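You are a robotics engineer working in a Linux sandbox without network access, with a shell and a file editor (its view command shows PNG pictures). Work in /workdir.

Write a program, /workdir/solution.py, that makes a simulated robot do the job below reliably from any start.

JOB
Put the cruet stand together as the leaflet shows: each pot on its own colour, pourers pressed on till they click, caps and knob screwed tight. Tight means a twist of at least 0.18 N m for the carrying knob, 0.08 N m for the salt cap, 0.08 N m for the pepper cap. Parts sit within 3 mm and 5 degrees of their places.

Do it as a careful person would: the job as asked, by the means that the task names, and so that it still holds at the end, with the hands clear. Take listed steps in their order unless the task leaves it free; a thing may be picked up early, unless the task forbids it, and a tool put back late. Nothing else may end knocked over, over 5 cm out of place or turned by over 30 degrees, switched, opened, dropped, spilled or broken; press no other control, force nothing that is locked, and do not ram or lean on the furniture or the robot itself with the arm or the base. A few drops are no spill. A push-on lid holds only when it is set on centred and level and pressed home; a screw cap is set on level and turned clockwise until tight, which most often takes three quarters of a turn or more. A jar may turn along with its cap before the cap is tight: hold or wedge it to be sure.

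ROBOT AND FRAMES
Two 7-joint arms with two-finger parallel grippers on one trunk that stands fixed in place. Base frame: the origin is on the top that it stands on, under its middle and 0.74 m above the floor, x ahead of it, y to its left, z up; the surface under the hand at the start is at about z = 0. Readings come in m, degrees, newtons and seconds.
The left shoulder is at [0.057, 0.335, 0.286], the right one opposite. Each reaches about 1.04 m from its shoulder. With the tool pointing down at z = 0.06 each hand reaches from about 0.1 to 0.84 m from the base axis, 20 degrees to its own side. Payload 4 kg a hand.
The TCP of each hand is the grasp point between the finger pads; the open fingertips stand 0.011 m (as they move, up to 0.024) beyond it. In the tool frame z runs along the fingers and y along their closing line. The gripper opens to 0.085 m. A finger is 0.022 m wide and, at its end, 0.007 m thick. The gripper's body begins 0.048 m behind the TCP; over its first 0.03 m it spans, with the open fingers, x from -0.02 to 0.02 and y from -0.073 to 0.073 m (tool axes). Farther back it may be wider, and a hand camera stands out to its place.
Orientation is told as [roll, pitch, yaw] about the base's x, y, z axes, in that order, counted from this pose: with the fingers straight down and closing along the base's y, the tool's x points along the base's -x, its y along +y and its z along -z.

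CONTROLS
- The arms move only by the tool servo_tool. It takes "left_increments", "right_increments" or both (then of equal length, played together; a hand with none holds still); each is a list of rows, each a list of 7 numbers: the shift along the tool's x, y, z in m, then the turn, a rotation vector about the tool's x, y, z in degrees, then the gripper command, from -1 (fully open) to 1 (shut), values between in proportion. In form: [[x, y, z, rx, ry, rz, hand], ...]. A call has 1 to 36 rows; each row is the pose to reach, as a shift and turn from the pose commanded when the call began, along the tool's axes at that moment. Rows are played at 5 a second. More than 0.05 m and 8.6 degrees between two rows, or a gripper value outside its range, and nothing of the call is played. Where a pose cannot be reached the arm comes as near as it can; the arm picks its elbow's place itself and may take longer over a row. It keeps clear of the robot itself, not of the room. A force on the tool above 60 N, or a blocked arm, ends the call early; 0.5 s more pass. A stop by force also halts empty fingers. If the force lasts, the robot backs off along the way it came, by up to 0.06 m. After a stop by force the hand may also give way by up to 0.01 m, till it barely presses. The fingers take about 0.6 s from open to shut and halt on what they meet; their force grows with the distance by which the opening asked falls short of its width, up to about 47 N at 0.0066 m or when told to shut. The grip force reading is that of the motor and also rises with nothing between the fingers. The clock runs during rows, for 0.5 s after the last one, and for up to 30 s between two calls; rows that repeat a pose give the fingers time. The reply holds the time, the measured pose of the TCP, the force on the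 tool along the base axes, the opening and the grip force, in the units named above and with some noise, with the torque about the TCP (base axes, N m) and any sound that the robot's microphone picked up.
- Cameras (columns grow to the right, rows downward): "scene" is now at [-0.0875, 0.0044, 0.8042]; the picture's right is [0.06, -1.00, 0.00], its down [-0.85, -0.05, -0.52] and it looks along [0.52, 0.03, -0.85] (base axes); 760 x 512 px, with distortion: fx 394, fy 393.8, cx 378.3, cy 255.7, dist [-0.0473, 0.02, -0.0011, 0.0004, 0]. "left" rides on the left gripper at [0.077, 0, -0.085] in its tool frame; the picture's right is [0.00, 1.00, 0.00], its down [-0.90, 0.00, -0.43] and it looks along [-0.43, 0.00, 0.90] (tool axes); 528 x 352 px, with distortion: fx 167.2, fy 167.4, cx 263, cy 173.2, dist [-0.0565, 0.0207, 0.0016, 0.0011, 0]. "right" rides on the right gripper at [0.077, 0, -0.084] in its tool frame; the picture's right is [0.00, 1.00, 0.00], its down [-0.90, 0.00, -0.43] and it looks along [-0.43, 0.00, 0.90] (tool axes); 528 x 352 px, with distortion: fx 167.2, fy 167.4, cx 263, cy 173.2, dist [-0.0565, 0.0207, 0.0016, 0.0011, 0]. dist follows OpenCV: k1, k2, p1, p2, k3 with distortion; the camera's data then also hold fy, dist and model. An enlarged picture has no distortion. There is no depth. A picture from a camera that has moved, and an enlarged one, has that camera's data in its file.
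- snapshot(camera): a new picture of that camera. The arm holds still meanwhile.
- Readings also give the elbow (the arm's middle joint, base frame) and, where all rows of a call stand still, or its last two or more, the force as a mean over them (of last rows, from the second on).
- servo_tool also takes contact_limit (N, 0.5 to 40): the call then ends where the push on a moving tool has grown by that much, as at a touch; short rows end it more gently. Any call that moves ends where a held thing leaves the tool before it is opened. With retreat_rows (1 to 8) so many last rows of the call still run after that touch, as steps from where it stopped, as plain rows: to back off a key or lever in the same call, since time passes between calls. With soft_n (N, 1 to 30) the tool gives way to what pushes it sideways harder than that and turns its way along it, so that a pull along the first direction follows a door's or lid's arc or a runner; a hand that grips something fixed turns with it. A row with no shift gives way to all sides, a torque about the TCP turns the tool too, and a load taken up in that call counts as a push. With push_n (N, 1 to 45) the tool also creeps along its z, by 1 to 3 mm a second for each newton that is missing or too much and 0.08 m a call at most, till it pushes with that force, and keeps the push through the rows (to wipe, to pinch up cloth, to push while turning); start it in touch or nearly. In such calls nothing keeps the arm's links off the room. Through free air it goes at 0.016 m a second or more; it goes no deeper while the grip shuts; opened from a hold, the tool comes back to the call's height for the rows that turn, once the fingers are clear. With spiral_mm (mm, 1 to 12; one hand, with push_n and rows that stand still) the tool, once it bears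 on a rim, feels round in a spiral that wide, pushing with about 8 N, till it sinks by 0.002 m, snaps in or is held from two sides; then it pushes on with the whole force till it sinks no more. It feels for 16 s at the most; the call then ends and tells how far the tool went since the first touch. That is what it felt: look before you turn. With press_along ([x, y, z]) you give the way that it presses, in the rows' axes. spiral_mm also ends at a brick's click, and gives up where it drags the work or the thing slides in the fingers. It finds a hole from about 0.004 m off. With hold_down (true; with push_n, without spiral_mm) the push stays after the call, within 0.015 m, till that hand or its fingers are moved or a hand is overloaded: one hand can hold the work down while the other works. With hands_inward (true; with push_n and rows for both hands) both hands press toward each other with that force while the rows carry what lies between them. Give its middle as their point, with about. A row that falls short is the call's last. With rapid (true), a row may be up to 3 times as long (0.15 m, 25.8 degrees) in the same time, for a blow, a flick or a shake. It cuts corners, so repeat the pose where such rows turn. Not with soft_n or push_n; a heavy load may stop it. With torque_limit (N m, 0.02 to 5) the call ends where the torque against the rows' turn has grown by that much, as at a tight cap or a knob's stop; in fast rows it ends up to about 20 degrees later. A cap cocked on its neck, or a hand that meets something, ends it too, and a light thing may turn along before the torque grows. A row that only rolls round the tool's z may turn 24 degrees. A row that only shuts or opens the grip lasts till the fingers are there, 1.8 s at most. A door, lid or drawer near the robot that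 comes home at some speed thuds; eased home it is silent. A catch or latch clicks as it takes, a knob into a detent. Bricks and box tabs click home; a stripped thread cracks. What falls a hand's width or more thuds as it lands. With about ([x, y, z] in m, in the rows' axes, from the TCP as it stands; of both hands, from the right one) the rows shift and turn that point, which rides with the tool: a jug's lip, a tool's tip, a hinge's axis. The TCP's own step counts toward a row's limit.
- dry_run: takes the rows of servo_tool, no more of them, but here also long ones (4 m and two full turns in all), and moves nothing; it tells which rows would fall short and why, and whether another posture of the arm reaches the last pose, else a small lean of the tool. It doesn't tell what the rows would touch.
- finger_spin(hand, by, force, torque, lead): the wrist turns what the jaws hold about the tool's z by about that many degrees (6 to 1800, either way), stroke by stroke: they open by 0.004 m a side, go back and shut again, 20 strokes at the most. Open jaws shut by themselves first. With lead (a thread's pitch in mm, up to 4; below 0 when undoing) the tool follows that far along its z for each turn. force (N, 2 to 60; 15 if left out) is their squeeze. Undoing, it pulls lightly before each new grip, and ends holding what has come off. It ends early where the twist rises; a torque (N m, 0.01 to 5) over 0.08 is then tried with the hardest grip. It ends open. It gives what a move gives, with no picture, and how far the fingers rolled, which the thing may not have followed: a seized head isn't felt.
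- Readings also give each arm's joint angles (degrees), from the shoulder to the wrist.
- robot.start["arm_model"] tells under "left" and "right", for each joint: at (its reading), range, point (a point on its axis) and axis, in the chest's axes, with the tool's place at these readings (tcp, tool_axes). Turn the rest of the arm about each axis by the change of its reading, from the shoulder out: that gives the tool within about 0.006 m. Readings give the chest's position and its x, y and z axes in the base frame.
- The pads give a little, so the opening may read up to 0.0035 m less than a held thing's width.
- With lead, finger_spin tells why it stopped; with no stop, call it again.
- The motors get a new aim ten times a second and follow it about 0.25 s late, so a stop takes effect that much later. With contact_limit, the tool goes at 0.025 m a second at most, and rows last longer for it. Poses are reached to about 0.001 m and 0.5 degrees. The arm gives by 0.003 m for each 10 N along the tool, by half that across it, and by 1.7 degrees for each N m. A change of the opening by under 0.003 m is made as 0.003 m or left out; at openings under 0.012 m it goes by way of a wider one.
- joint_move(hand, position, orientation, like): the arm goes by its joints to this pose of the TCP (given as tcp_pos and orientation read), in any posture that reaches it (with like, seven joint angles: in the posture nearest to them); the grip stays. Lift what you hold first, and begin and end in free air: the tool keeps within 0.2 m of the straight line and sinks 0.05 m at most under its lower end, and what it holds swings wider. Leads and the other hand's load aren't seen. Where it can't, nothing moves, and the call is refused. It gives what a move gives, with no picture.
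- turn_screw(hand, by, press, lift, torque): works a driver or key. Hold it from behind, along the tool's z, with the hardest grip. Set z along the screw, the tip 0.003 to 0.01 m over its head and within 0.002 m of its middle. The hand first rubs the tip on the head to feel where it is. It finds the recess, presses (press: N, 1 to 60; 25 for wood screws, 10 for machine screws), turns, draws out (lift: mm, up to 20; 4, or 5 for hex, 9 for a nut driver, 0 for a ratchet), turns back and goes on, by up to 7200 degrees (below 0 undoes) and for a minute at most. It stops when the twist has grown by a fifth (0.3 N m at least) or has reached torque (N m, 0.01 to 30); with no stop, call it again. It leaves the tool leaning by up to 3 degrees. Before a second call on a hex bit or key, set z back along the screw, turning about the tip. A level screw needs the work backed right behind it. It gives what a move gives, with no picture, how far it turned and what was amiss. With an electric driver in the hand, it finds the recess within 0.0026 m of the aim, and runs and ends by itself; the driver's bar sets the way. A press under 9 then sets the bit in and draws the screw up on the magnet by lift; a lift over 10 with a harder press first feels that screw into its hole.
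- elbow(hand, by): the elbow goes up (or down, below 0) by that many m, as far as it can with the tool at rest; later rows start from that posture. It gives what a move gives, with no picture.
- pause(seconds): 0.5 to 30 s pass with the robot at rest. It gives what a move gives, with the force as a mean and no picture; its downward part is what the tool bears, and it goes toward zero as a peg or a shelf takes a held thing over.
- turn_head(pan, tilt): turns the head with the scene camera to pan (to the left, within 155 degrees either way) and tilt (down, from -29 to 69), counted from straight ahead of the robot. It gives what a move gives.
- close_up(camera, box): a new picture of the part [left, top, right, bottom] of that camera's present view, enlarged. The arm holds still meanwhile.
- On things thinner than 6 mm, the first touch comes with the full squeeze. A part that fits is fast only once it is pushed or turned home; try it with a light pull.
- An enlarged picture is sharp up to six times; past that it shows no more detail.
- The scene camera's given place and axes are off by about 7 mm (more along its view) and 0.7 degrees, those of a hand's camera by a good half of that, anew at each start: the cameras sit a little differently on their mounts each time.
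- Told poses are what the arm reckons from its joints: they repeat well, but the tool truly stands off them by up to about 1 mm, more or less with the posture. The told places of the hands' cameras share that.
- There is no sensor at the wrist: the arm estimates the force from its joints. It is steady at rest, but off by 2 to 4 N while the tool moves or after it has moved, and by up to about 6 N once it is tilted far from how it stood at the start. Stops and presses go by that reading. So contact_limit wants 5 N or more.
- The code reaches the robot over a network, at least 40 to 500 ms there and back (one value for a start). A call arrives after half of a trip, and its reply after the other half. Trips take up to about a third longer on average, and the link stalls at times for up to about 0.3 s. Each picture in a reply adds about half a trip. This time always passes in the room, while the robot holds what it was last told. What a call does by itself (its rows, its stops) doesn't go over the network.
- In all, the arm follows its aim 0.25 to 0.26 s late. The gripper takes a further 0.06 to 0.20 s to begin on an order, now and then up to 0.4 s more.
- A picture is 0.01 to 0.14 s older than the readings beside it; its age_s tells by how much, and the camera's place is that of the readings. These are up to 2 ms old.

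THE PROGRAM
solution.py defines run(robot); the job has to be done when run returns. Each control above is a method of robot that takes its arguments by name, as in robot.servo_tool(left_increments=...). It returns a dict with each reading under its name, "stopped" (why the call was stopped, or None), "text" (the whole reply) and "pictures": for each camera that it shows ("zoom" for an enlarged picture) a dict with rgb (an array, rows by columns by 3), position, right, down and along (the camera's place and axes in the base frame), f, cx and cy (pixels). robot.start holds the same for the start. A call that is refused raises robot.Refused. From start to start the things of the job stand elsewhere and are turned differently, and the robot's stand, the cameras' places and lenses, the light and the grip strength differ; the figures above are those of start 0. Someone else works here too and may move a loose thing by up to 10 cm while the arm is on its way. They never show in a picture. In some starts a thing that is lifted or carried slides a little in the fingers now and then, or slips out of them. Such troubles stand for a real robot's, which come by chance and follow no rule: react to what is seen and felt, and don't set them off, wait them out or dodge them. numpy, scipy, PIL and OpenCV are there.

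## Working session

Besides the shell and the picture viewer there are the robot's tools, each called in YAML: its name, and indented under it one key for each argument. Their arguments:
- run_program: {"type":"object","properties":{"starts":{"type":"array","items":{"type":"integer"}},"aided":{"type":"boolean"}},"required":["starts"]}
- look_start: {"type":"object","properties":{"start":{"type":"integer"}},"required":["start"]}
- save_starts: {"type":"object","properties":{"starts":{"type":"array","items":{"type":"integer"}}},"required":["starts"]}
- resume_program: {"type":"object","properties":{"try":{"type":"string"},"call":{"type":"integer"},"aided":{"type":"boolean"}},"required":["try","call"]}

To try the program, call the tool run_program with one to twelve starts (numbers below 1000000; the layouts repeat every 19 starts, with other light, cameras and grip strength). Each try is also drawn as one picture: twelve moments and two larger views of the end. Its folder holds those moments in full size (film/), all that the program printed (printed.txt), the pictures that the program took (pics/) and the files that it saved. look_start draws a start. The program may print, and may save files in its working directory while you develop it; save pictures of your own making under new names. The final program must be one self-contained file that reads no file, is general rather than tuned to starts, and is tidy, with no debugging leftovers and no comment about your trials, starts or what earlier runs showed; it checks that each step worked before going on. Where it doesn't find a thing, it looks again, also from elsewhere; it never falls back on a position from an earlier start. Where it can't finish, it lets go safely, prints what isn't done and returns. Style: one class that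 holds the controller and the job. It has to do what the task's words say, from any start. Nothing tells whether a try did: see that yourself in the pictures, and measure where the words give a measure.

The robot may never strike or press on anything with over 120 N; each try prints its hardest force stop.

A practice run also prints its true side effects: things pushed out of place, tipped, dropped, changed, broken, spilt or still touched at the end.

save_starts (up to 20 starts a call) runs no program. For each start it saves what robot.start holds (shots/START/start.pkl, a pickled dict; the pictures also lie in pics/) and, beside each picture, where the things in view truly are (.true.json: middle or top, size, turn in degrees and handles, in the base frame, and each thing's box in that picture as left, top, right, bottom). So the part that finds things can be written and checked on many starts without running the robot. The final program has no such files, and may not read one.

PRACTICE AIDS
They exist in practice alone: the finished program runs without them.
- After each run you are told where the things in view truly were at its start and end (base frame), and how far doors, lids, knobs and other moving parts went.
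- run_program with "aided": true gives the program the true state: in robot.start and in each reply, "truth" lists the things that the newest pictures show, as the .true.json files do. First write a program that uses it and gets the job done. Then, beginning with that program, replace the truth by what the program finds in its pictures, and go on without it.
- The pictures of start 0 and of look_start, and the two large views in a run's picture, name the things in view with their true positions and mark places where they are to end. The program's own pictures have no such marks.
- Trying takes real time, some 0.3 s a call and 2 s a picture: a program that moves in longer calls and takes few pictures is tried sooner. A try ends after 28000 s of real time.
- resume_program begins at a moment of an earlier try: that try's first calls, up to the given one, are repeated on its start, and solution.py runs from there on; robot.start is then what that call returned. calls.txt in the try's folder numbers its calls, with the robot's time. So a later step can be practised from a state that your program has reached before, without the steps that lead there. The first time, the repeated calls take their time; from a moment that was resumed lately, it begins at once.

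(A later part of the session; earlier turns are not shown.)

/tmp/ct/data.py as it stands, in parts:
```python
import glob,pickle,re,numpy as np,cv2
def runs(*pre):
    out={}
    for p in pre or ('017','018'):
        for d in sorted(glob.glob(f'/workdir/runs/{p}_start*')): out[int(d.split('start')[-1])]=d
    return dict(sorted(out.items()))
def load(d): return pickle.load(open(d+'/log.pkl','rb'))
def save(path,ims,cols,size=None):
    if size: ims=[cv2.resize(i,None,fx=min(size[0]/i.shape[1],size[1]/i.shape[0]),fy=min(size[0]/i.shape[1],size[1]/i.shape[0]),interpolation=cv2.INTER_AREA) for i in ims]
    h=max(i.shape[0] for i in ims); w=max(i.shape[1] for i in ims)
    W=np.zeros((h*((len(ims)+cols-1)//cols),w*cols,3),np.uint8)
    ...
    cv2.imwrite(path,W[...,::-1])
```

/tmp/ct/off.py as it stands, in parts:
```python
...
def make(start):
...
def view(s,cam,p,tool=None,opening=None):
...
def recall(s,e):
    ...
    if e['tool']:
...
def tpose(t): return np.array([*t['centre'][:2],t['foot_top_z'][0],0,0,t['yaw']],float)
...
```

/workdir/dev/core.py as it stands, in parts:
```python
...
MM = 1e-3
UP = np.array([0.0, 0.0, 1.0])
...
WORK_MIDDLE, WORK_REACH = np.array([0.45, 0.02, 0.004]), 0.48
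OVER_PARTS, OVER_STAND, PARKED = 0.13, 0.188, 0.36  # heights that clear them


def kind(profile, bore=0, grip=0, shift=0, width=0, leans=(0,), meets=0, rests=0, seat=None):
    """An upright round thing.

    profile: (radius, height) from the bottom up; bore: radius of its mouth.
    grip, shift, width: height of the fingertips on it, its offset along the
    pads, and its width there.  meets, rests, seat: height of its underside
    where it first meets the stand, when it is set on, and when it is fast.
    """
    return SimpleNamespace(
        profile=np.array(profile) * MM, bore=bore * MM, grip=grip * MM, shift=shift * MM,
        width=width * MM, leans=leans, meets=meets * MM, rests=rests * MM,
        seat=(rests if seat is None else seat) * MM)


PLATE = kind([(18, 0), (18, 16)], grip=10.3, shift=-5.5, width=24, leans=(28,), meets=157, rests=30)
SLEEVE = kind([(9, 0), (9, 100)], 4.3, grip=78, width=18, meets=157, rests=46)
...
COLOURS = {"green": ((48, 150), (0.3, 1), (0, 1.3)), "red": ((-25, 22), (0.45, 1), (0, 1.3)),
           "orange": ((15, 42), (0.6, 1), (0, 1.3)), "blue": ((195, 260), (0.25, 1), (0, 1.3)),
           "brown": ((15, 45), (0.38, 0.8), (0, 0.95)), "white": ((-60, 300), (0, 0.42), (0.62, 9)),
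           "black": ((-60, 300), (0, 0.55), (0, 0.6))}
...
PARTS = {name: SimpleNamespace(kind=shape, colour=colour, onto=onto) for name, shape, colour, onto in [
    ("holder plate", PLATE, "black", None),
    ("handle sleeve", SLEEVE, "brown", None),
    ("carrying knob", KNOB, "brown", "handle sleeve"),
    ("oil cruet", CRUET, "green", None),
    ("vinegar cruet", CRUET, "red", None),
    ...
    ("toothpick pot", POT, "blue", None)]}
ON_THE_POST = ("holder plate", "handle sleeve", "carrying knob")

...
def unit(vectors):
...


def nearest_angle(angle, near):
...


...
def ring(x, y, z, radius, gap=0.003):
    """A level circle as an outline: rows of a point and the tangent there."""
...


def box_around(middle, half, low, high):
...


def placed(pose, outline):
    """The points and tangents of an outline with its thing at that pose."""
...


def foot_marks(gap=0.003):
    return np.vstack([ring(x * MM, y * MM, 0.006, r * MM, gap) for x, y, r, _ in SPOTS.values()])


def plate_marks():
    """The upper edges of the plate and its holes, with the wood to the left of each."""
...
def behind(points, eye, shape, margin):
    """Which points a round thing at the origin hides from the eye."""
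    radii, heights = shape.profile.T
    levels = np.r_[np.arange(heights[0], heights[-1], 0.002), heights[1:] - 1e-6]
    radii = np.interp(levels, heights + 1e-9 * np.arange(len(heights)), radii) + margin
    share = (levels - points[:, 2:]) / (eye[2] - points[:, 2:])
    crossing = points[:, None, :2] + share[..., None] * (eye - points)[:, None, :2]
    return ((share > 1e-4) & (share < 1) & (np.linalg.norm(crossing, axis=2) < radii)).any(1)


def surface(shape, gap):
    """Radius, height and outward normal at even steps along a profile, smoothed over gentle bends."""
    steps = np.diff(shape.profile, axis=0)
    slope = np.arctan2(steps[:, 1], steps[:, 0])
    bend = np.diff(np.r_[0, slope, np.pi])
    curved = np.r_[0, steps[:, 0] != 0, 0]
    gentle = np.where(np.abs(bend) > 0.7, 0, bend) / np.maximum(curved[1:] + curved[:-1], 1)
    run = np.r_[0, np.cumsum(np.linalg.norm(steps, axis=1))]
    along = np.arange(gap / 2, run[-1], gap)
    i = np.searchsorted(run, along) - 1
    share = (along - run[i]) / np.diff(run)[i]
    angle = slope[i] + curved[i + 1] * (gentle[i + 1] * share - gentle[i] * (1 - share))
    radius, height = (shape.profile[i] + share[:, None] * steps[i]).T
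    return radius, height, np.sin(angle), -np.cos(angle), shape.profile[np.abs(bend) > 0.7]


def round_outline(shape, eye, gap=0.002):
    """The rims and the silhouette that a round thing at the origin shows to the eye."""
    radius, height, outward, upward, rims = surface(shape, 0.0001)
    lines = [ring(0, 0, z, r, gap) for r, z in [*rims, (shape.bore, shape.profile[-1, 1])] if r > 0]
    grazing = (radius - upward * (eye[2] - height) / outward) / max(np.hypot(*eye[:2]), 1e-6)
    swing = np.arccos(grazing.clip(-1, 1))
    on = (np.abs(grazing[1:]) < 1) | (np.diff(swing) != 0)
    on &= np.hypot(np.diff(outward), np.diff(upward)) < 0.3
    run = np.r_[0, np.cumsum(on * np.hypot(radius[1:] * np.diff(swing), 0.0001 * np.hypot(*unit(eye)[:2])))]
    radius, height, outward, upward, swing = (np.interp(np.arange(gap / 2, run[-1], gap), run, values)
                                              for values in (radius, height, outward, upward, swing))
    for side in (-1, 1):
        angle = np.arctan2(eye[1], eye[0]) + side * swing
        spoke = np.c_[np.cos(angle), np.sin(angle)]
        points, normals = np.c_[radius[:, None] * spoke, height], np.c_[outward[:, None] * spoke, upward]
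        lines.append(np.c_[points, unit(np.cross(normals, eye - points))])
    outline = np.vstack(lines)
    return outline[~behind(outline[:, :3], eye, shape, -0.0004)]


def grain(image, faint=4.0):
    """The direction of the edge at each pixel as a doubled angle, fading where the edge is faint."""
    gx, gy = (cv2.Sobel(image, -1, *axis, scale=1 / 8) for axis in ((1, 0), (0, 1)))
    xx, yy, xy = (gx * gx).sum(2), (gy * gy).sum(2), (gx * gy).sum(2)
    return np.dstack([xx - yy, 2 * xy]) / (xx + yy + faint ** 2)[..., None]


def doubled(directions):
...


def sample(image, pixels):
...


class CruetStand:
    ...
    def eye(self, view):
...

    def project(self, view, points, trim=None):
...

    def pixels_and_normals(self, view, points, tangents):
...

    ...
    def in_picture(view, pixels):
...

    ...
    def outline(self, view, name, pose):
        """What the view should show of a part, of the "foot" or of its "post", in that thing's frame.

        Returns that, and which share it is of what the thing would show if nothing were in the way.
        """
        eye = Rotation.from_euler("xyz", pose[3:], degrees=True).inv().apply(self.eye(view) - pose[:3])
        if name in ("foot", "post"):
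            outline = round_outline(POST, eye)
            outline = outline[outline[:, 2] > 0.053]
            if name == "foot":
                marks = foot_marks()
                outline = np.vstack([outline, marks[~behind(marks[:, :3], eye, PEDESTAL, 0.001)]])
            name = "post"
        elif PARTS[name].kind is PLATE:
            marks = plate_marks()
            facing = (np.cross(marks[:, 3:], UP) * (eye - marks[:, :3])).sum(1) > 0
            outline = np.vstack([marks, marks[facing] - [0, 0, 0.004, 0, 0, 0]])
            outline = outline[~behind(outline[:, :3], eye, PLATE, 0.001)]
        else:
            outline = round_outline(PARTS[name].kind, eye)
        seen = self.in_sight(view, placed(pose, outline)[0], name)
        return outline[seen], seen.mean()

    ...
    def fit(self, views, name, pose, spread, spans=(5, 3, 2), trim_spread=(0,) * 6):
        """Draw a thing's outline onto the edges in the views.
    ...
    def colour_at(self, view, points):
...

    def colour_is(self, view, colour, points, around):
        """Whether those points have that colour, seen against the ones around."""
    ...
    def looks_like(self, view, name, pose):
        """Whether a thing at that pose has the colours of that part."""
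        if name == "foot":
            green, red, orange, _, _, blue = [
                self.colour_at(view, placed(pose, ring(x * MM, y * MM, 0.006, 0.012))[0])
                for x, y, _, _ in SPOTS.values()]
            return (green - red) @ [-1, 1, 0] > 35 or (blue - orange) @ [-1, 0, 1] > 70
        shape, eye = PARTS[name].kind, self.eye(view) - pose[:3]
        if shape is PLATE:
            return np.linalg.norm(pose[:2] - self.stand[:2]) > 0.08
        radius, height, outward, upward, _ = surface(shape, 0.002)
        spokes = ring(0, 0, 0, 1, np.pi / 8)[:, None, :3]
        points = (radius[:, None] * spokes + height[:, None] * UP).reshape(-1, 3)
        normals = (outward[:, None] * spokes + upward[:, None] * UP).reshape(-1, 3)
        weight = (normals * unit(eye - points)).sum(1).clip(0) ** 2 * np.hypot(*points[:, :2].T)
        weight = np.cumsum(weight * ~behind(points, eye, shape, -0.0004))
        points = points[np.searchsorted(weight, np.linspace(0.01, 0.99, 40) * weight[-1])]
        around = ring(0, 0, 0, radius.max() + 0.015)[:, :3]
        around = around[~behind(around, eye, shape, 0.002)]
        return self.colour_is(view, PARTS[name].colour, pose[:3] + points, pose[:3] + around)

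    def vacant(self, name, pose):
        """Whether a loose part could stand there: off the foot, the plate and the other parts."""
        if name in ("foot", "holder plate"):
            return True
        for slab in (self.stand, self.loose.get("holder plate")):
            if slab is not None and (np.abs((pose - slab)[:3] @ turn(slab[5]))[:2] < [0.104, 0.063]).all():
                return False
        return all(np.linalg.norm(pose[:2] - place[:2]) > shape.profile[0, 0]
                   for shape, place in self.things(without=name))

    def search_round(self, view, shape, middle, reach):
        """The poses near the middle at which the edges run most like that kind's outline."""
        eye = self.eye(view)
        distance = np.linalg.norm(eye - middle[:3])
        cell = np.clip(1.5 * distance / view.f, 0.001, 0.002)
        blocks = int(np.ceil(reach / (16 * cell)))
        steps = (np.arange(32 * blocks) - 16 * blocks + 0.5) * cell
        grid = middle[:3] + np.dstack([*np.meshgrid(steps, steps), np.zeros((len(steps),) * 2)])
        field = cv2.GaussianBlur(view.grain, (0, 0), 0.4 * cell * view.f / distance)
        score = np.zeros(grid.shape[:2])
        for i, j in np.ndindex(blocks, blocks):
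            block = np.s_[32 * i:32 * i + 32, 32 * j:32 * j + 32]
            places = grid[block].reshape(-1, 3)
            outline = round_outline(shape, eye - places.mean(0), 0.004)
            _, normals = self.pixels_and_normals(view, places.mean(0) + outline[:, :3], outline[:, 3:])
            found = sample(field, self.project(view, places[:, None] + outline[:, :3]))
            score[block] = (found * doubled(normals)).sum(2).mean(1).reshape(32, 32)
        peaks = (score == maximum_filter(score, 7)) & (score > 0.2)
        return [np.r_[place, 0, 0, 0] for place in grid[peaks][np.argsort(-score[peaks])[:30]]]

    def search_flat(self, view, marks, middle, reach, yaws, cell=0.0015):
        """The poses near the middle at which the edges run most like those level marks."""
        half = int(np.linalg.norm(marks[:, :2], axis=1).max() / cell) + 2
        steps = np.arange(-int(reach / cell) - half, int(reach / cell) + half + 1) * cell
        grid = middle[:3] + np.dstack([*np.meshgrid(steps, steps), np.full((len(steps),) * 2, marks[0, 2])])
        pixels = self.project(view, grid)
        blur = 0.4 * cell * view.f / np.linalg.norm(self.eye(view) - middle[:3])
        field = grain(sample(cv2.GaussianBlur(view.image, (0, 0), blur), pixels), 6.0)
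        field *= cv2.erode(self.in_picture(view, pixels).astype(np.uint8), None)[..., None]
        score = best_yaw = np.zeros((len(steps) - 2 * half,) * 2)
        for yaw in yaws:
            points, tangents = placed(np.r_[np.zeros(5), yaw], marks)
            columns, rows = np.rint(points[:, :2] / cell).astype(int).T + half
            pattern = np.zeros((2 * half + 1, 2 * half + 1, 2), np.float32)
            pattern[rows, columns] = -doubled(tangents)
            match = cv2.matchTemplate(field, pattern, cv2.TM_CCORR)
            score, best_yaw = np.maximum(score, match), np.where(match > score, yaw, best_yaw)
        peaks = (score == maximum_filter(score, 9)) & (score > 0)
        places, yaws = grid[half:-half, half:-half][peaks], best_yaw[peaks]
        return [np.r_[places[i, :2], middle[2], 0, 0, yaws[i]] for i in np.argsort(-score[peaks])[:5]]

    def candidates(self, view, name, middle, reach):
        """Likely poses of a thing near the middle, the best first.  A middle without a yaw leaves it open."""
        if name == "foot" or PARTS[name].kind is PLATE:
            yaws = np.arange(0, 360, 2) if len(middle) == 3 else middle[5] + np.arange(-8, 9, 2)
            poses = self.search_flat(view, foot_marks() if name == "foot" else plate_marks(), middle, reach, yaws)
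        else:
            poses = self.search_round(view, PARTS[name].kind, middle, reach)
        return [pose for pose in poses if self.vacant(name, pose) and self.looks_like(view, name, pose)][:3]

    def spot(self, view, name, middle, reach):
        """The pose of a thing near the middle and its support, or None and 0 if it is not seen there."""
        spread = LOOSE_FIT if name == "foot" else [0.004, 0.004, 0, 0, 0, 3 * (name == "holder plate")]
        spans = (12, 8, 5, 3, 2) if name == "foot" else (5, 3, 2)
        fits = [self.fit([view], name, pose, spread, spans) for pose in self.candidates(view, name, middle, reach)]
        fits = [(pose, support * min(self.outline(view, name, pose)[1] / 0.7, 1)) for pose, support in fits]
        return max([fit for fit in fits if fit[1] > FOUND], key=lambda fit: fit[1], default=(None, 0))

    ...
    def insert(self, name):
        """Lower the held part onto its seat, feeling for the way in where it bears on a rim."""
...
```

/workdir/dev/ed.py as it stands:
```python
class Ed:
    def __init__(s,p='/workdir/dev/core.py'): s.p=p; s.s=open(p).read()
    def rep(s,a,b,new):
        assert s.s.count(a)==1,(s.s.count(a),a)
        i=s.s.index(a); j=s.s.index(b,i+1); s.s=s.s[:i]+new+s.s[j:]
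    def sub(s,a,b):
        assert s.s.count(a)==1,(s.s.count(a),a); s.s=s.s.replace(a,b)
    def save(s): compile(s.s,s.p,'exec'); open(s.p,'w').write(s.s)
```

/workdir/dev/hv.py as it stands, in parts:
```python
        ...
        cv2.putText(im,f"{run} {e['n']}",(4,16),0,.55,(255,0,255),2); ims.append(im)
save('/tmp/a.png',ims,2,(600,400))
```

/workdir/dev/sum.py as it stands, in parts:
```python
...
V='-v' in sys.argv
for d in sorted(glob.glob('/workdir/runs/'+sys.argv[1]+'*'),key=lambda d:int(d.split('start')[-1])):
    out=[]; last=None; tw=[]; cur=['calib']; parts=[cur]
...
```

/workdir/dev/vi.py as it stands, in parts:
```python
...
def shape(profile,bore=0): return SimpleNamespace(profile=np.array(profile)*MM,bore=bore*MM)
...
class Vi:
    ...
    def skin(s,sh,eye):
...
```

```bash
cd /workdir; sed -n '730,752p' runs/029_start101/calls.txt | tr '\n' ';'; echo; ls runs/029_start101/pics | grep png | head -120 | tr '\n' ' '; cat dev/off.py; python - <<'EOF'
import sys; sys.path.insert(0,'dev')
import cv2,numpy as np
ims=[]
for n in (783,786,791,798,800,810):
    im=cv2.imread(f'runs/029_start101/pics/{n}_zoom.png'); im=cv2.resize(im,(440,int(440*im.shape[0]/im.shape[1]))); c=np.zeros((320,440,3),np.uint8); c[:min(320,im.shape[0])]=im[:320]; cv2.putText(c,str(n),(4,16),0,.55,(255,0,255),2); ims.append(c)
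cv2.imwrite('/tmp/a.png',np.vstack([np.hstack(ims[:3]),np.hstack(ims[3:])]))
EOF
```

```text
730 1658.0 s close_up;731 1658.3 s close_up;732 1665.9 s servo_tool;733 1666.1 s close_up;734 1666.8 s close_up;735 1680.5 s servo_tool;736 1682.2 s servo_tool;737 1684.3 s servo_tool;738 1684.5 s close_up;739 1685.8 s servo_tool;740 1689.7 s servo_tool;741 1691.7 s servo_tool;742 1694.0 s servo_tool;743 1695.5 s servo_tool;744 1699.6 s servo_tool;745 1700.0 s close_up;746 1702.1 s close_up;747 1702.5 s close_up;748 1703.0 s close_up;749 1708.2 s servo_tool;750 1708.4 s close_up;751 1712.2 s servo_tool;752 1712.4 s close_up;
000_left.png 000_right.png 000_scene.png 008_scene.png 009_zoom.png 010_zoom.png 013_zoom.png 016_zoom.png 018_zoom.png 021_zoom.png 023_zoom.png 026_zoom.png 028_zoom.png 032_zoom.png 033_zoom.png 035_zoom.png 039_zoom.png 041_zoom.png 044_zoom.png 046_zoom.png 049_zoom.png 051_zoom.png 054_zoom.png 056_zoom.png 057_zoom.png 058_zoom.png 060_zoom.png 061_zoom.png 062_zoom.png 063_zoom.png 064_zoom.png 066_zoom.png 067_zoom.png 068_zoom.png 069_zoom.png 070_zoom.png 071_zoom.png 073_zoom.png 076_zoom.png 077_zoom.png 084_zoom.png 090_zoom.png 091_zoom.png 103_zoom.png 104_zoom.png 110_zoom.png 111_zoom.png 112_zoom.png 115_zoom.png 116_zoom.png 117_zoom.png 118_zoom.png 121_zoom.png 122_zoom.png 126_zoom.png 127_zoom.png 128_zoom.png 129_zoom.png 132_zoom.png 133_zoom.png 137_zoom.png 138_zoom.png 139_zoom.png 140_zoom.png 143_zoom.png 144_zoom.png 148_zoom.png 149_zoom.png 150_zoom.png 151_zoom.png 154_zoom.png 155_zoom.png 159_zoom.png 160_zoom.png 161_zoom.png 162_zoom.png 165_zoom.png 166_zoom.png 170_zoom.png 171_zoom.png 172_zoom.png 173_zoom.png 176_zoom.png 177_zoom.png 181_zoom.png 182_zoom.png 185_zoom.png 191_zoom.png 192_zoom.png 193_zoom.png 203_zoom.png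 204_zoom.png 208_zoom.png 209_zoom.png 212_zoom.png 216_zoom.png 217_zoom.png 219_zoom.png 221_zoom.png 222_zoom.png 226_zoom.png 232_zoom.png 233_zoom.png 234_zoom.png 246_zoom.png 264_zoom.png 265_zoom.png 271_zoom.png 272_zoom.png 275_zoom.png 280_zoom.png 281_zoom.png 285_zoom.png 286_zoom.png 296_zoom.png 297_zoom.png 300_zoom.png 301_zoom.png 304_zoom.png 310_zoom.png """offline helpers"""
import pickle,numpy as np,cv2,sys
from types import SimpleNamespace
from core import *
from data import *
def make(start):
    return CruetStand(SimpleNamespace(start=start))
def view(s,cam,p,tool=None,opening=None):
    image=cv2.GaussianBlur(p['rgb'].astype(np.float32),(0,0),.8); o,a=s.told_camera(p)
    return SimpleNamespace(camera=cam,image=image,rgb=p['rgb'],grain=grain(image),origin=o,axes=a,f=p['f'],centre=np.array([p['cx'],p['cy']]),tool=tool,opening=opening)
def recall(s,e):
    s.stand,s.loose,s.held,s.set_on,s.trims=pickle.loads(e['state'])
    if e['tool']:
        from scipy.spatial.transform import Rotation
        s.readings[e['cam']+'_tcp_pos']=e['tool'][0]; s.readings[e['cam']+'_orientation']=Rotation.from_matrix(e['tool'][1]*[-1,1,-1]).as_euler('xyz',degrees=True)
    return view(s,e['cam'],{**e['pic'],'rgb':cv2.imdecode(e['jpg'],1)},e['tool'],e['opening'])
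def tpose(t): return np.array([*t['centre'][:2],t['foot_top_z'][0],0,0,t['yaw']],float)
def overlay(s,v,P,scale=2):
    im=cv2.resize(v.rgb,None,fx=scale,fy=scale,interpolation=cv2.INTER_CUBIC); px=(s.project(v,P)+.5)*scale-.5
    for p in px: cv2.circle(im,(int(round(p[0])),int(round(p[1]))),1,(0,255,255),-1)
    return im
```

View /tmp/a.png

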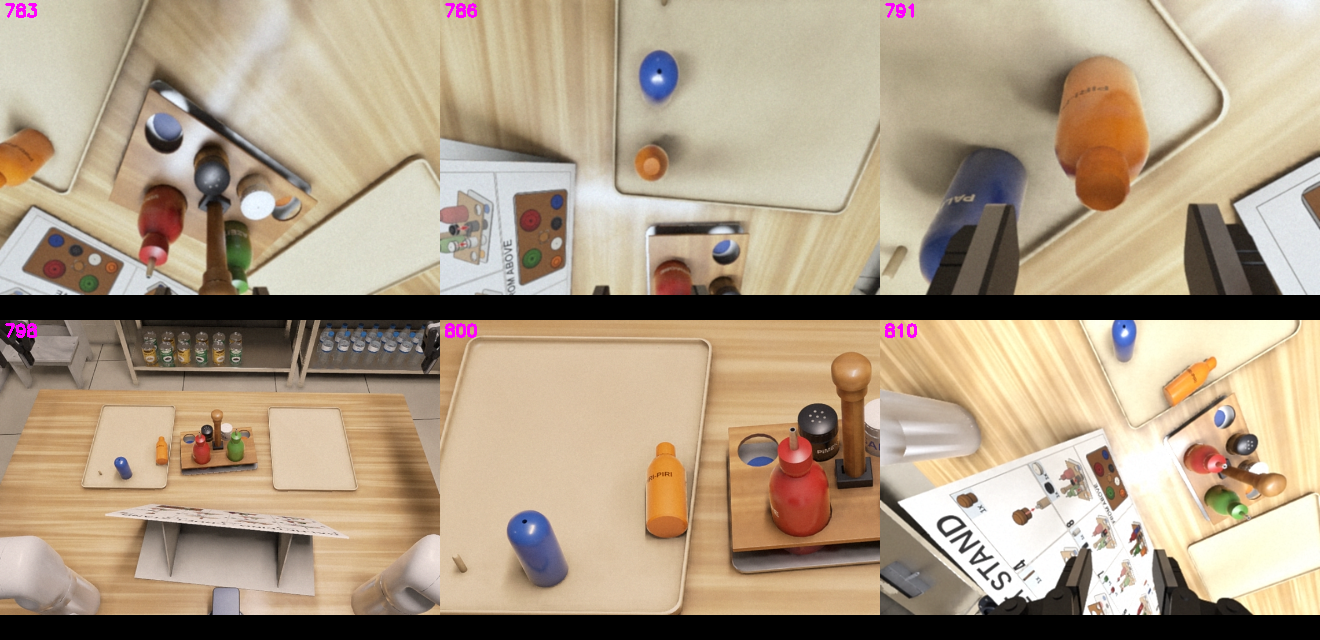

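```bash
cd /workdir; cat > dev/pics.py <<'EOF'
"""pics.py run n... : pictures of an unaided run"""
import sys,glob,cv2,numpy as np
d=glob.glob('/workdir/runs/'+sys.argv[1]+'*')[0]; ims=[]; k=len(sys.argv)-2; cols=1 if k==1 else 2 if k<=4 else 3; W,H=(900,600) if k==1 else (600,400) if k<=4 else (440,296)
for n in sys.argv[2:]:
    im=cv2.resize(cv2.imread(glob.glob(f'{d}/pics/{int(n):03d}_*.png')[0]),(W,H)); cv2.putText(im,n,(4,16),0,.55,(255,0,255),2); ims.append(im)
while len(ims)%cols: ims.append(ims[0]*0)
cv2.imwrite('/tmp/a.png',np.vstack([np.hstack(ims[i:i+cols]) for i in range(0,len(ims),cols)]))
EOF
python dev/pics.py 029_start101 103 104 110 111 181 182
```

```text
(no output)
```

View /tmp/a.png

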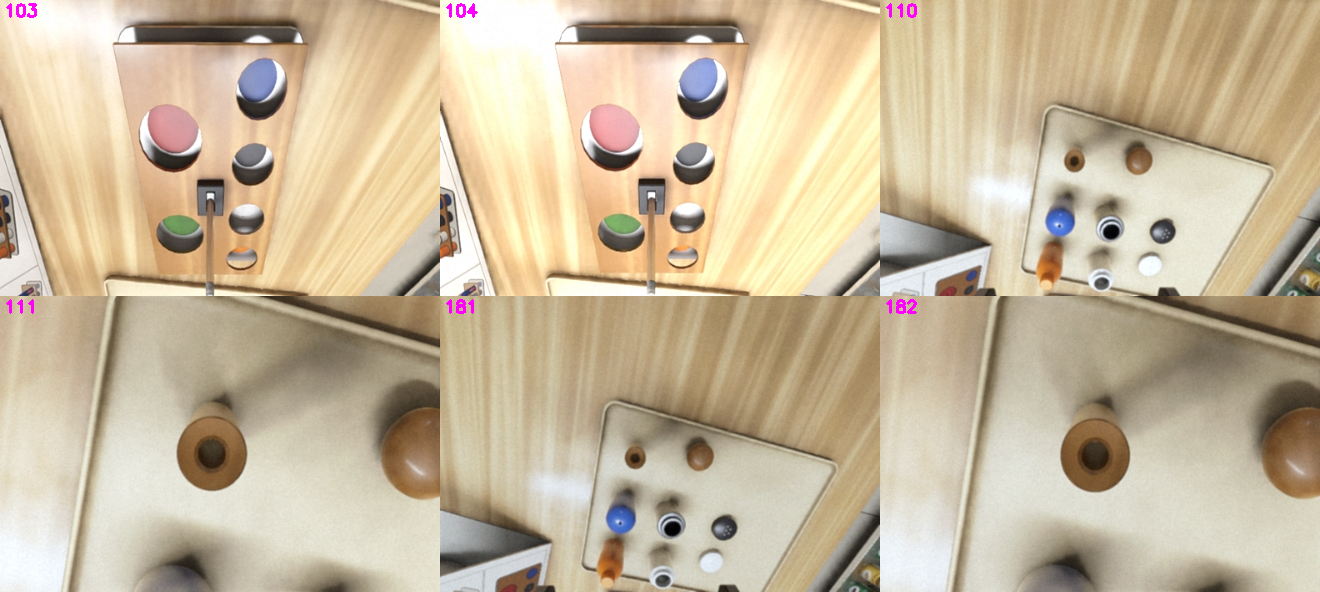

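```bash
cd /workdir/dev; cat ../runs/029_start101/pics/111_zoom.json | head -c 700; echo; sed -n 1,40p data.py; ls; python - <<'EOF'
from off import *
import json
def pic(d,n):
    f=glob.glob(f'/workdir/runs/{d}/pics/{n:03d}_*.png')[0]; j=json.load(open(f[:-4]+'.json')); j['rgb']=cv2.imread(f)[...,::-1].copy(); return j
import glob
L,start=load('/workdir/runs/027_start5'); s=make(start); s.stand=np.array([.48,.03,0,0,0,98.])
for n in (111,122,133,144,182):
    p=pic('029_start101',n); v=view(s,'left',p)
    place=np.array([.4,.35,.004,0,0,0])
    c=s.search_round(v,SLEEVE,place,.015); print(n,[np.round(x[:2]*1e3,1).tolist() for x in c],[s.looks_like(v,'handle sleeve',x) for x in c])
    ca=s.colour_at; 
    def spy(view,pts):
        r=ca(view,pts); print('   ',r,cv2.cvtColor(r[None,None],cv2.COLOR_RGB2HSV)[0,0]); return r
    s.colour_at=spy; s.looks_like(v,'handle sleeve',c[0]); del s.colour_at
    print(s.fit([v],'handle sleeve',c[0],[.004,.004,0,0,0,0]))
EOF
```

```text
{"position": [0.397, 0.3652, 0.3062], "right": [0.9703, 0.2421, 0.0015], "down": [0.2183, -0.8776, 0.4266], "along": [0.1046, -0.4136, -0.9044], "f": 896.2, "cx": 264.4, "cy": 516.2, "age_s": 0.131}
import glob,pickle,re,numpy as np,cv2
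def runs(*pre):
    out={}
    for p in pre or ('017','018'):
        for d in sorted(glob.glob(f'/workdir/runs/{p}_start*')): out[int(d.split('start')[-1])]=d
    return dict(sorted(out.items()))
def load(d): return pickle.load(open(d+'/log.pkl','rb'))
def save(path,ims,cols,size=None):
    if size: ims=[cv2.resize(i,None,fx=min(size[0]/i.shape[1],size[1]/i.shape[0]),fy=min(size[0]/i.shape[1],size[1]/i.shape[0]),interpolation=cv2.INTER_AREA) for i in ims]
    h=max(i.shape[0] for i in ims); w=max(i.shape[1] for i in ims)
    W=np.zeros((h*((len(ims)+cols-1)//cols),w*cols,3),np.uint8)
    for k,i in enumerate(ims): W[(k//cols)*h:(k//cols)*h+i.shape[0],(k%cols)*w:(k%cols)*w+i.shape[1]]=i
    cv2.imwrite(path,W[...,::-1])
__pycache__
base.py
core.py
core_027.py
core_028.py
core_029.py
data.py
e1.py
e2.py
e3.py
e4.py
ed.py
ex.py
h1.py
h2.py
h3.py
h4.py
hv.py
last.sh
m1.py
m2.py
mo.py
mont.py
off.py
pics.py
r1.py
show.py
sum.py
t1.py
t2.py
t3.py
t4.py
t5.py
t6.py
t7.py
t8.py
t9.py
vi.py
vis.py
wrap.py
x1.py
111 [[399.5, 346.5]] [True]
    [143.06659  118.17901   86.940506] [ 33.394638    0.3923074 143.06659  ]
    [208.28906 202.51744 180.71829] [4.7439693e+01 1.3236782e-01 2.0828906e+02]
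(array([0.39954146, 0.34696772, 0.004     , 0.        , 0.        ,
       0.        ]), np.float64(0.7217668339156916))
122 [[388.5, 360.5]] [True]
    [148.46625   97.41754   50.713097] [ 28.666765   0.65842  148.46625 ]
    [207.80756 183.3198  150.21245] [ 34.48975    0.277156 207.80756 ]
(array([0.38814076, 0.36064659, 0.004     , 0.        , 0.        ,
       0.        ]), np.float64(0.3229965016149028))
133 [[388.5, 360.5]] [True]
    [148.0628    96.694016  51.445984] [ 28.099476     0.65253943 148.0628    ]
    [207.40323 182.88214 149.34229] [ 34.659985     0.27994233 207.40323   ]
(array([0.38809187, 0.3605085 , 0.004     , 0.        , 0.        ,
       0.        ]), np.float64(0.32368547685911114))
144 [[388.5, 360.5], [393.5, 364.5]] [True, True]
    [149.57822   98.22205   50.626114] [ 28.859985     0.66154087 149.57822   ]
    [208.33028 182.84293 150.15054] [ 33.71523     0.2792668 208.33028  ]
(array([0.38819182, 0.36065918, 0.004     , 0.        , 0.        ,
       0.        ]), np.float64(0.340746133479412))
182 [[399.5, 346.5]] [True]
    [138.61368  116.0984    84.986694] [ 34.80901     0.3868809 138.61368  ]
    [200.83401 194.97304 172.06607] [4.7776024e+01 1.4324239e-01 2.0083401e+02]
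(array([0.39960601, 0.34689995, 0.004     , 0.        , 0.        ,
       0.        ]), np.float64(0.7311462880547258))
```

```bash
cd /workdir/dev; python - <<'EOF'
from ed import Ed
e=Ed()
e.sub("SLEEVE = kind([(9, 0), (9, 100)], 4.3,","SLEEVE = kind([(9, 0), (9, 100), (4.3, 100)], 4.3,")
e.save()
EOF
cat > c1.py <<'EOF'
from off import *
import glob,collections
from multiprocessing import Pool
def one(d):
    L,start=load(d); s=make(start); out=[]
    for e in L:
        if not any(k in e['by'] for k in('look_from_above','overview','search')): continue
        v=recall(s,e)
        if s.stand is None: continue
        for name in PARTS:
            t=e['truth'].get(name)
            if name in s.set_on or not t or name=='holder plate' or t['foot_top_z'][0]>.006: continue
            p=tpose(t)
            if not s.in_picture(v,s.project(v,box_around(p,.03,0,t['size'][2]))).all(): continue
            if s.outline(v,name,p)[1]<.7: continue
            p,sup=s.fit([v],name,p,[.004,.004,0,0,0,0])
            if sup<.42: continue
            def ci(view,colour,points,around):
                own,g=s.colour_at(view,points),s.colour_at(view,around); h,sa,_=cv2.cvtColor(own[None,None],cv2.COLOR_RGB2HSV)[0,0]
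                out.append((name,e['cam']=='scene',nearest_angle(h,120),sa,own.sum()/(g.sum()+1),d[-8:],e['n']))
            s.colour_is=ci; s.looks_like(v,name,p)
    return out
ds=[d for d in glob.glob('/workdir/runs/02[5-7]_start*') if glob.glob(d+'/log.pkl')]
with Pool(4) as P: R=sum(P.map(one,ds),[])
for name in PARTS:
    for sc in (0,1):
        a=np.array([r[2:5] for r in R if r[0]==name and r[1]==sc])
        if len(a): print('%-17s %s n%3d'%(name,'scene' if sc else 'hand ',len(a)),*[np.round(np.percentile(a[:,i],[0,3,97,100]),2 if i else 0).tolist() for i in range(3)],COLOURS[PARTS[name].colour] if sc else '')
EOF
nproc; time OMP_NUM_THREADS=1 python c1.py
```

```text
2
handle sleeve     hand  n 16 [28.0, 28.0, 33.0, 33.0] [0.48, 0.49, 0.67, 0.7] [0.31, 0.36, 0.62, 0.65] 
handle sleeve     scene n 83 [28.0, 29.0, 33.0, 35.0] [0.43, 0.46, 0.68, 0.69] [0.45, 0.47, 0.75, 0.79] ((15, 45), (0.38, 0.8), (0, 0.95))
carrying knob     hand  n 53 [25.0, 26.0, 32.0, 33.0] [0.51, 0.53, 0.67, 0.68] [0.43, 0.45, 0.6, 0.62] 
carrying knob     scene n130 [29.0, 29.0, 33.0, 34.0] [0.52, 0.54, 0.65, 0.66] [0.55, 0.55, 0.62, 0.62] ((15, 45), (0.38, 0.8), (0, 0.95))
oil cruet         hand  n 38 [65.0, 65.0, 89.0, 90.0] [0.47, 0.48, 0.59, 0.61] [0.47, 0.48, 0.56, 0.57] 
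oil cruet         scene n 89 [70.0, 71.0, 84.0, 86.0] [0.48, 0.49, 0.56, 0.57] [0.41, 0.41, 0.49, 0.5] ((48, 150), (0.3, 1), (0, 1.3))
vinegar cruet     hand  n 50 [6.0, 7.0, 14.0, 15.0] [0.62, 0.63, 0.74, 0.77] [0.41, 0.42, 0.54, 0.54] 
vinegar cruet     scene n 88 [7.0, 7.0, 10.0, 11.0] [0.66, 0.66, 0.73, 0.73] [0.4, 0.42, 0.48, 0.48] ((-25, 22), (0.45, 1), (0, 1.3))
oil pourer        hand  n 87 [79.0, 80.0, 100.0, 101.0] [0.42, 0.46, 0.6, 0.62] [0.35, 0.41, 0.58, 0.61] 
oil pourer        scene n 95 [10.0, 12.0, 97.0, 98.0] [0.4, 0.4, 0.62, 0.64] [0.45, 0.45, 0.61, 0.62] ((48, 150), (0.3, 1), (0, 1.3))
vinegar pourer    hand  n110 [2.0, 3.0, 10.0, 12.0] [0.58, 0.6, 0.74, 0.77] [0.38, 0.42, 0.52, 0.55] 
vinegar pourer    scene n 38 [5.0, 5.0, 13.0, 14.0] [0.61, 0.61, 0.73, 0.74] [0.5, 0.51, 0.82, 0.92] ((-25, 22), (0.45, 1), (0, 1.3))
salt shaker       hand  n 36 [29.0, 29.0, 162.0, 193.0] [0.02, 0.03, 0.31, 0.34] [0.71, 0.75, 1.21, 1.24] 
salt shaker       scene n131 [26.0, 28.0, 44.0, 46.0] [0.11, 0.13, 0.28, 0.3] [0.87, 0.88, 0.98, 1.01] ((-60, 300), (0, 0.42), (0.62, 9))
pepper shaker     hand  n 78 [5.0, 14.0, 82.0, 185.0] [0.02, 0.03, 0.38, 0.52] [0.17, 0.19, 1.0, 1.05] 
pepper shaker     scene n142 [31.0, 32.0, 44.0, 47.0] [0.22, 0.25, 0.44, 0.44] [0.32, 0.33, 0.45, 0.45] ((-60, 300), (0, 0.55), (0, 0.6))
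salt cap          hand  n 83 [13.0, 16.0, 196.0, 203.0] [0.01, 0.01, 0.12, 0.13] [1.1, 1.11, 1.34, 1.35] 
salt cap          scene n103 [-50.0, 1.0, 183.0, 212.0] [0.0, 0.0, 0.08, 0.1] [1.14, 1.15, 1.31, 1.32] ((-60, 300), (0, 0.42), (0.62, 9))
pepper cap        hand  n116 [-32.0, 2.0, 149.0, 296.0] [0.01, 0.01, 0.32, 0.4] [0.23, 0.25, 0.38, 0.42] 
pepper cap        scene n137 [-44.0, -18.0, 71.0, 86.0] [0.02, 0.04, 0.27, 0.29] [0.27, 0.28, 0.35, 0.37] ((-60, 300), (0, 0.55), (0, 0.6))
piri-piri bottle  hand  n 90 [21.0, 23.0, 31.0, 32.0] [0.71, 0.72, 0.81, 0.82] [0.43, 0.45, 0.69, 0.72] 
piri-piri bottle  scene n 99 [25.0, 26.0, 29.0, 30.0] [0.74, 0.75, 0.81, 0.81] [0.55, 0.56, 0.67, 0.67] ((15, 42), (0.6, 1), (0, 1.3))
toothpick pot     hand  n126 [219.0, 221.0, 234.0, 238.0] [0.26, 0.33, 0.61, 0.62] [0.4, 0.43, 0.59, 0.61] 
toothpick pot     scene n110 [221.0, 222.0, 230.0, 233.0] [0.34, 0.36, 0.57, 0.58] [0.51, 0.52, 0.6, 0.6] ((195, 260), (0.25, 1), (0, 1.3))
real	0m26.366s
user	0m49.724s
sys	0m0.784s
```

```bash
cd /workdir/dev; cat >> c1.py <<'EOF'
for r in R:
    if (r[0]=='pepper shaker' and (r[4]>.5 or r[3]>.45)) or (r[0]=='salt shaker' and r[4]<.8) or (r[0]=='toothpick pot' and r[3]<.33): print(r[0],r[1],np.round(r[2:5],2),*r[5:])
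EOF
OMP_NUM_THREADS=1 python c1.py | tail -n +25
```

```text
salt shaker False [41.63  0.2   0.76] _start16 84
pepper shaker False [32.92  0.09  0.7 ] _start16 84
pepper shaker False [1.1365e+02 2.0000e-02 1.0300e+00] _start16 109
pepper shaker False [3.558e+01 3.000e-02 1.000e+00] _start16 117
salt shaker False [40.11  0.2   0.75] _start16 121
pepper shaker False [38.26  0.15  0.72] 6_start6 92
pepper shaker False [49.49  0.09  0.88] 6_start6 118
pepper shaker False [40.83  0.34  0.52] _start12 91
pepper shaker False [5.541e+01 5.000e-02 9.700e-01] _start12 117
pepper shaker False [39.36  0.21  0.56] _start22 89
pepper shaker False [34.36  0.04  0.77] _start22 114
pepper shaker False [4.174e+01 4.000e-02 7.500e-01] _start22 124
salt shaker False [39.94  0.2   0.71] _start22 128
pepper shaker False [48.49  0.23  0.5 ] _start22 128
pepper shaker False [29.41  0.33  0.62] 6_start8 85
pepper shaker False [27.9   0.27  0.64] 6_start8 111
toothpick pot False [238.15   0.29   0.47] 6_start8 111
pepper shaker False [29.17  0.52  0.21] 6_start8 310
toothpick pot False [236.66   0.26   0.44] 6_start8 339
pepper shaker False [30.04  0.24  0.58] _start13 90
pepper shaker False [36.36  0.08  0.98] _start13 117
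pepper shaker False [40.17  0.12  0.68] _start14 90
pepper shaker False [33.87  0.05  1.  ] _start14 117
pepper shaker False [31.55  0.3   0.59] _start10 97
pepper shaker False [38.78  0.24  0.67] _start10 122
pepper shaker False [33.33  0.32  0.54] _start19 84
salt shaker False [35.47  0.34  0.78] _start19 109
pepper shaker False [32.24  0.12  1.  ] _start19 109
pepper shaker False [20.28  0.26  0.68] 6_start4 92
pepper shaker False [26.43  0.22  0.81] 6_start4 120
toothpick pot False [234.74   0.29   0.49] 6_start4 120
pepper shaker False [38.8   0.23  0.6 ] _start15 85
pepper shaker False [25.76  0.09  1.05] _start15 110
toothpick pot False [228.94   0.32   0.45] _start15 500
pepper shaker False [36.28  0.26  0.58] _start18 101
pepper shaker False [39.79  0.1   0.86] _start18 133
pepper shaker False [32.74  0.16  0.68] 7_start5 106
pepper shaker False [45.67  0.16  0.63] 7_start5 131
pepper shaker False [33.5   0.12  0.58] _start11 90
pepper shaker False [7.159e+01 3.000e-02 9.500e-01] _start11 115
pepper shaker False [31.9   0.27  0.57] _start17 88
pepper shaker False [36.36  0.16  0.72] _start17 113
pepper shaker False [19.85  0.11  0.75] _start23 90
pepper shaker False [36.98  0.19  0.79] _start23 115
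```

```bash
cd /workdir/dev; python - <<'EOF'
from ed import Ed
e=Ed()
e.rep("def kind(profile","PLATE = kind(",'''def kind(profile, bore=0, grip=0, shift=0, width=0, leans=(0,), meets=0, rests=0, seat=None, oblong=False):
    """An upright round thing.

    profile: (radius, height) from the bottom up; bore: radius of its mouth.
    grip, shift, width: height of the fingertips on it, its offset along the
    pads, and its width there.  meets, rests, seat: height of its underside
    where it first meets the stand, when it is set on, and when it is fast.
    oblong: it is only partly round, so that its yaw matters.
    """
    return SimpleNamespace(
        profile=np.array(profile) * MM, bore=bore * MM, grip=grip * MM, shift=shift * MM,
        width=width * MM, leans=leans, meets=meets * MM, rests=rests * MM,
        seat=(rests if seat is None else seat) * MM, oblong=oblong, upright=None)


def lying(shape):
    """That kind on its side: its top points along x, and its widest stretch lies over the origin."""
    radii, heights = shape.profile.T / MM
    radius, waist = radii.max(), heights[radii == radii.max()].mean()
    half = max(waist, heights[-1] - waist, radius)
    fallen = kind([(half, 0), (half, 2 * radius)], grip=radius - 6, width=2 * radius, oblong=True)
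    fallen.upright, fallen.base = shape, np.array([-waist * MM, 0, radius * MM, 0, 90, 0])
    return fallen


''')
e.sub("leans=(28,), meets=157, rests=30)","leans=(28,), meets=157, rests=30, oblong=True)")
e.sub('''ON_THE_POST = (''','''STEPS = list(PARTS)
FALLEN = {name: "fallen " + name for name in STEPS[1:]}
PARTS |= {fallen: SimpleNamespace(kind=lying(PARTS[name].kind), colour=PARTS[name].colour)
          for name, fallen in FALLEN.items()}
ON_THE_POST = (''')
e.sub('''# heights that clear them
''','''# heights that clear them
MEETING = np.array([0.45, 0, 0.28])  # where one hand passes a part to the other
''')
e.sub('''def foot_marks(''','''def relative(pose, point):
    """A point in the frame of a thing at that pose."""
    return Rotation.from_euler("xyz", pose[3:6], degrees=True).inv().apply(point - pose[:3])


def foot_marks(''')
e.rep('''    radii, heights = shape.profile.T
    levels =''','''def surface(''','''    (radii, heights), rays = shape.profile.T, eye - points
    levels = np.r_[np.arange(heights[0], heights[-1], 0.002) + 1e-6, heights[1:] - 1e-6]
    closest = -(points * rays)[:, :2].sum(1) / ((rays[:, :2] ** 2).sum(1) + 1e-12)
    share = np.c_[(levels - points[:, 2:]) / rays[:, 2:], closest]
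    x, y, z = np.moveaxis(points[:, None] + share[..., None] * rays[:, None], -1, 0)
    radii = np.interp(z, heights + 1e-9 * np.arange(len(heights)), radii, left=-1, right=-1) + margin
    return ((share > 1e-4) & (share < 1) & (np.hypot(x, y) < radii)).any(1)


''')
e.sub('''shows to the eye."""
    radius, height''','''shows to the eye."""
    if shape.upright:
        return np.hstack(placed(shape.base, round_outline(shape.upright, relative(shape.base, eye), gap)))
    radius, height''')
e.sub('''def grain(''','''def skin(shape, eye):
    """Points spread over the side that a round thing at the origin shows to the eye, with their normals."""
    if shape.upright:
        return np.hstack(placed(shape.base, skin(shape.upright, relative(shape.base, eye))))
    radius, height, outward, upward, _ = surface(shape, 0.002)
    spokes = ring(0, 0, 0, 1, np.pi / 8)[:, None, :3]
    points = (radius[:, None] * spokes + height[:, None] * UP).reshape(-1, 3)
    normals = (outward[:, None] * spokes + upward[:, None] * UP).reshape(-1, 3)
    weight = (normals * unit(eye - points)).sum(1).clip(0) ** 2 * np.hypot(*points[:, :2].T)
    weight = np.cumsum(weight * ~behind(points, eye, shape, -0.0004))
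    return np.c_[points, normals][np.searchsorted(weight, np.linspace(0.01, 0.99, 40) * weight[-1])]


def grain(''')
e.rep('''        shape, eye = PARTS[name].kind, self.eye(view) - pose[:3]
''','''    def vacant(''','''        shape, eye = PARTS[name].kind, relative(pose, self.eye(view))
        if shape is PLATE:
            return np.linalg.norm(pose[:2] - self.stand[:2]) > 0.08
        around = ring(0, 0, 0, shape.profile[:, 0].max() + 0.015)
        around = around[~behind(around[:, :3], eye, shape, 0.002)]
        return self.colour_is(view, PARTS[name].colour, placed(pose, skin(shape, eye))[0], placed(pose, around)[0])

''')
e.sub('''        eye = Rotation.from_euler("xyz", pose[3:], degrees=True).inv().apply(self.eye(view) - pose[:3])
''','''        eye = relative(pose, self.eye(view))
''')
e.sub("def search_round(self, view, shape, middle, reach):","def search_round(self, view, shape, middle, reach, yaws):")
e.rep('''        score = np.zeros(grid.shape[:2])
''','''    def search_flat(''','''        score = np.zeros((*grid.shape[:2], len(yaws)))
        for i, j, k in np.ndindex(blocks, blocks, len(yaws)):
            block = np.s_[32 * i:32 * i + 32, 32 * j:32 * j + 32]
            places = grid[block].reshape(-1, 3)
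            pose = np.r_[places.mean(0), 0, 0, yaws[k]]
            points, tangents = placed(pose, round_outline(shape, relative(pose, eye), 0.004))
            _, normals = self.pixels_and_normals(view, points, tangents)
            found = sample(field, self.project(view, places[:, None] + (points - pose[:3])))
            score[block][..., k] = (found * doubled(normals)).sum(2).mean(1).reshape(32, 32)
        score, yaws = score.max(2), yaws[score.argmax(2)]
        peaks = (score == maximum_filter(score, 7)) & (score > 0.2)
        return [np.r_[grid[peaks][i], 0, 0, yaws[peaks][i]] for i in np.argsort(-score[peaks])[:30]]

''')
e.rep('''        if name == "foot" or PARTS[name].kind is PLATE:
            yaws =''','''        return [pose for pose in poses if self.vacant''','''        yaws = np.arange(0, 360, 2) if len(middle) == 3 else middle[5] + np.arange(-12, 13, 2)
        if name == "foot" or PARTS[name].kind is PLATE:
            poses = self.search_flat(view, foot_marks() if name == "foot" else plate_marks(), middle, reach, yaws)
        else:
            shape = PARTS[name].kind
            poses = self.search_round(view, shape, middle, reach, yaws[::3] if shape.oblong else np.zeros(1))
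''')
e.sub('''3 * (name == "holder plate")]''','''3 * PARTS[name].kind.oblong]''')
e.save()
EOF
grep -n "PARTS\b" core.py | grep -v "PARTS\[" 
```

```text
28:OVER_PARTS, OVER_STAND, PARKED = 0.13, 0.188, 0.36  # heights that clear them
90:PARTS = {name: SimpleNamespace(kind=shape, colour=colour, onto=onto) for name, shape, colour, onto in [
104:STEPS = list(PARTS)
390:        low = self.within_reach(hand, pose, OVER_PARTS + hanging)
487:        lift = np.r_[0, 0, (OVER_STAND if on_stand else OVER_PARTS) - place[2], 0, 0]
794:        for name in PARTS:
888:            for other in set(PARTS) - set(self.set_on) - {name, "holder plate"}:
916:        self.travel(hand, np.r_[hover[:2], max(hover[2], OVER_PARTS + 0.025), hover[3:]])
1043:                self.travel(held.hand, goal + [0, 0, OVER_PARTS, 0, 0], goal[2] - held.source[2])
1238:        for name in PARTS:
1255:        left = [name for name in PARTS if name not in self.done]
```

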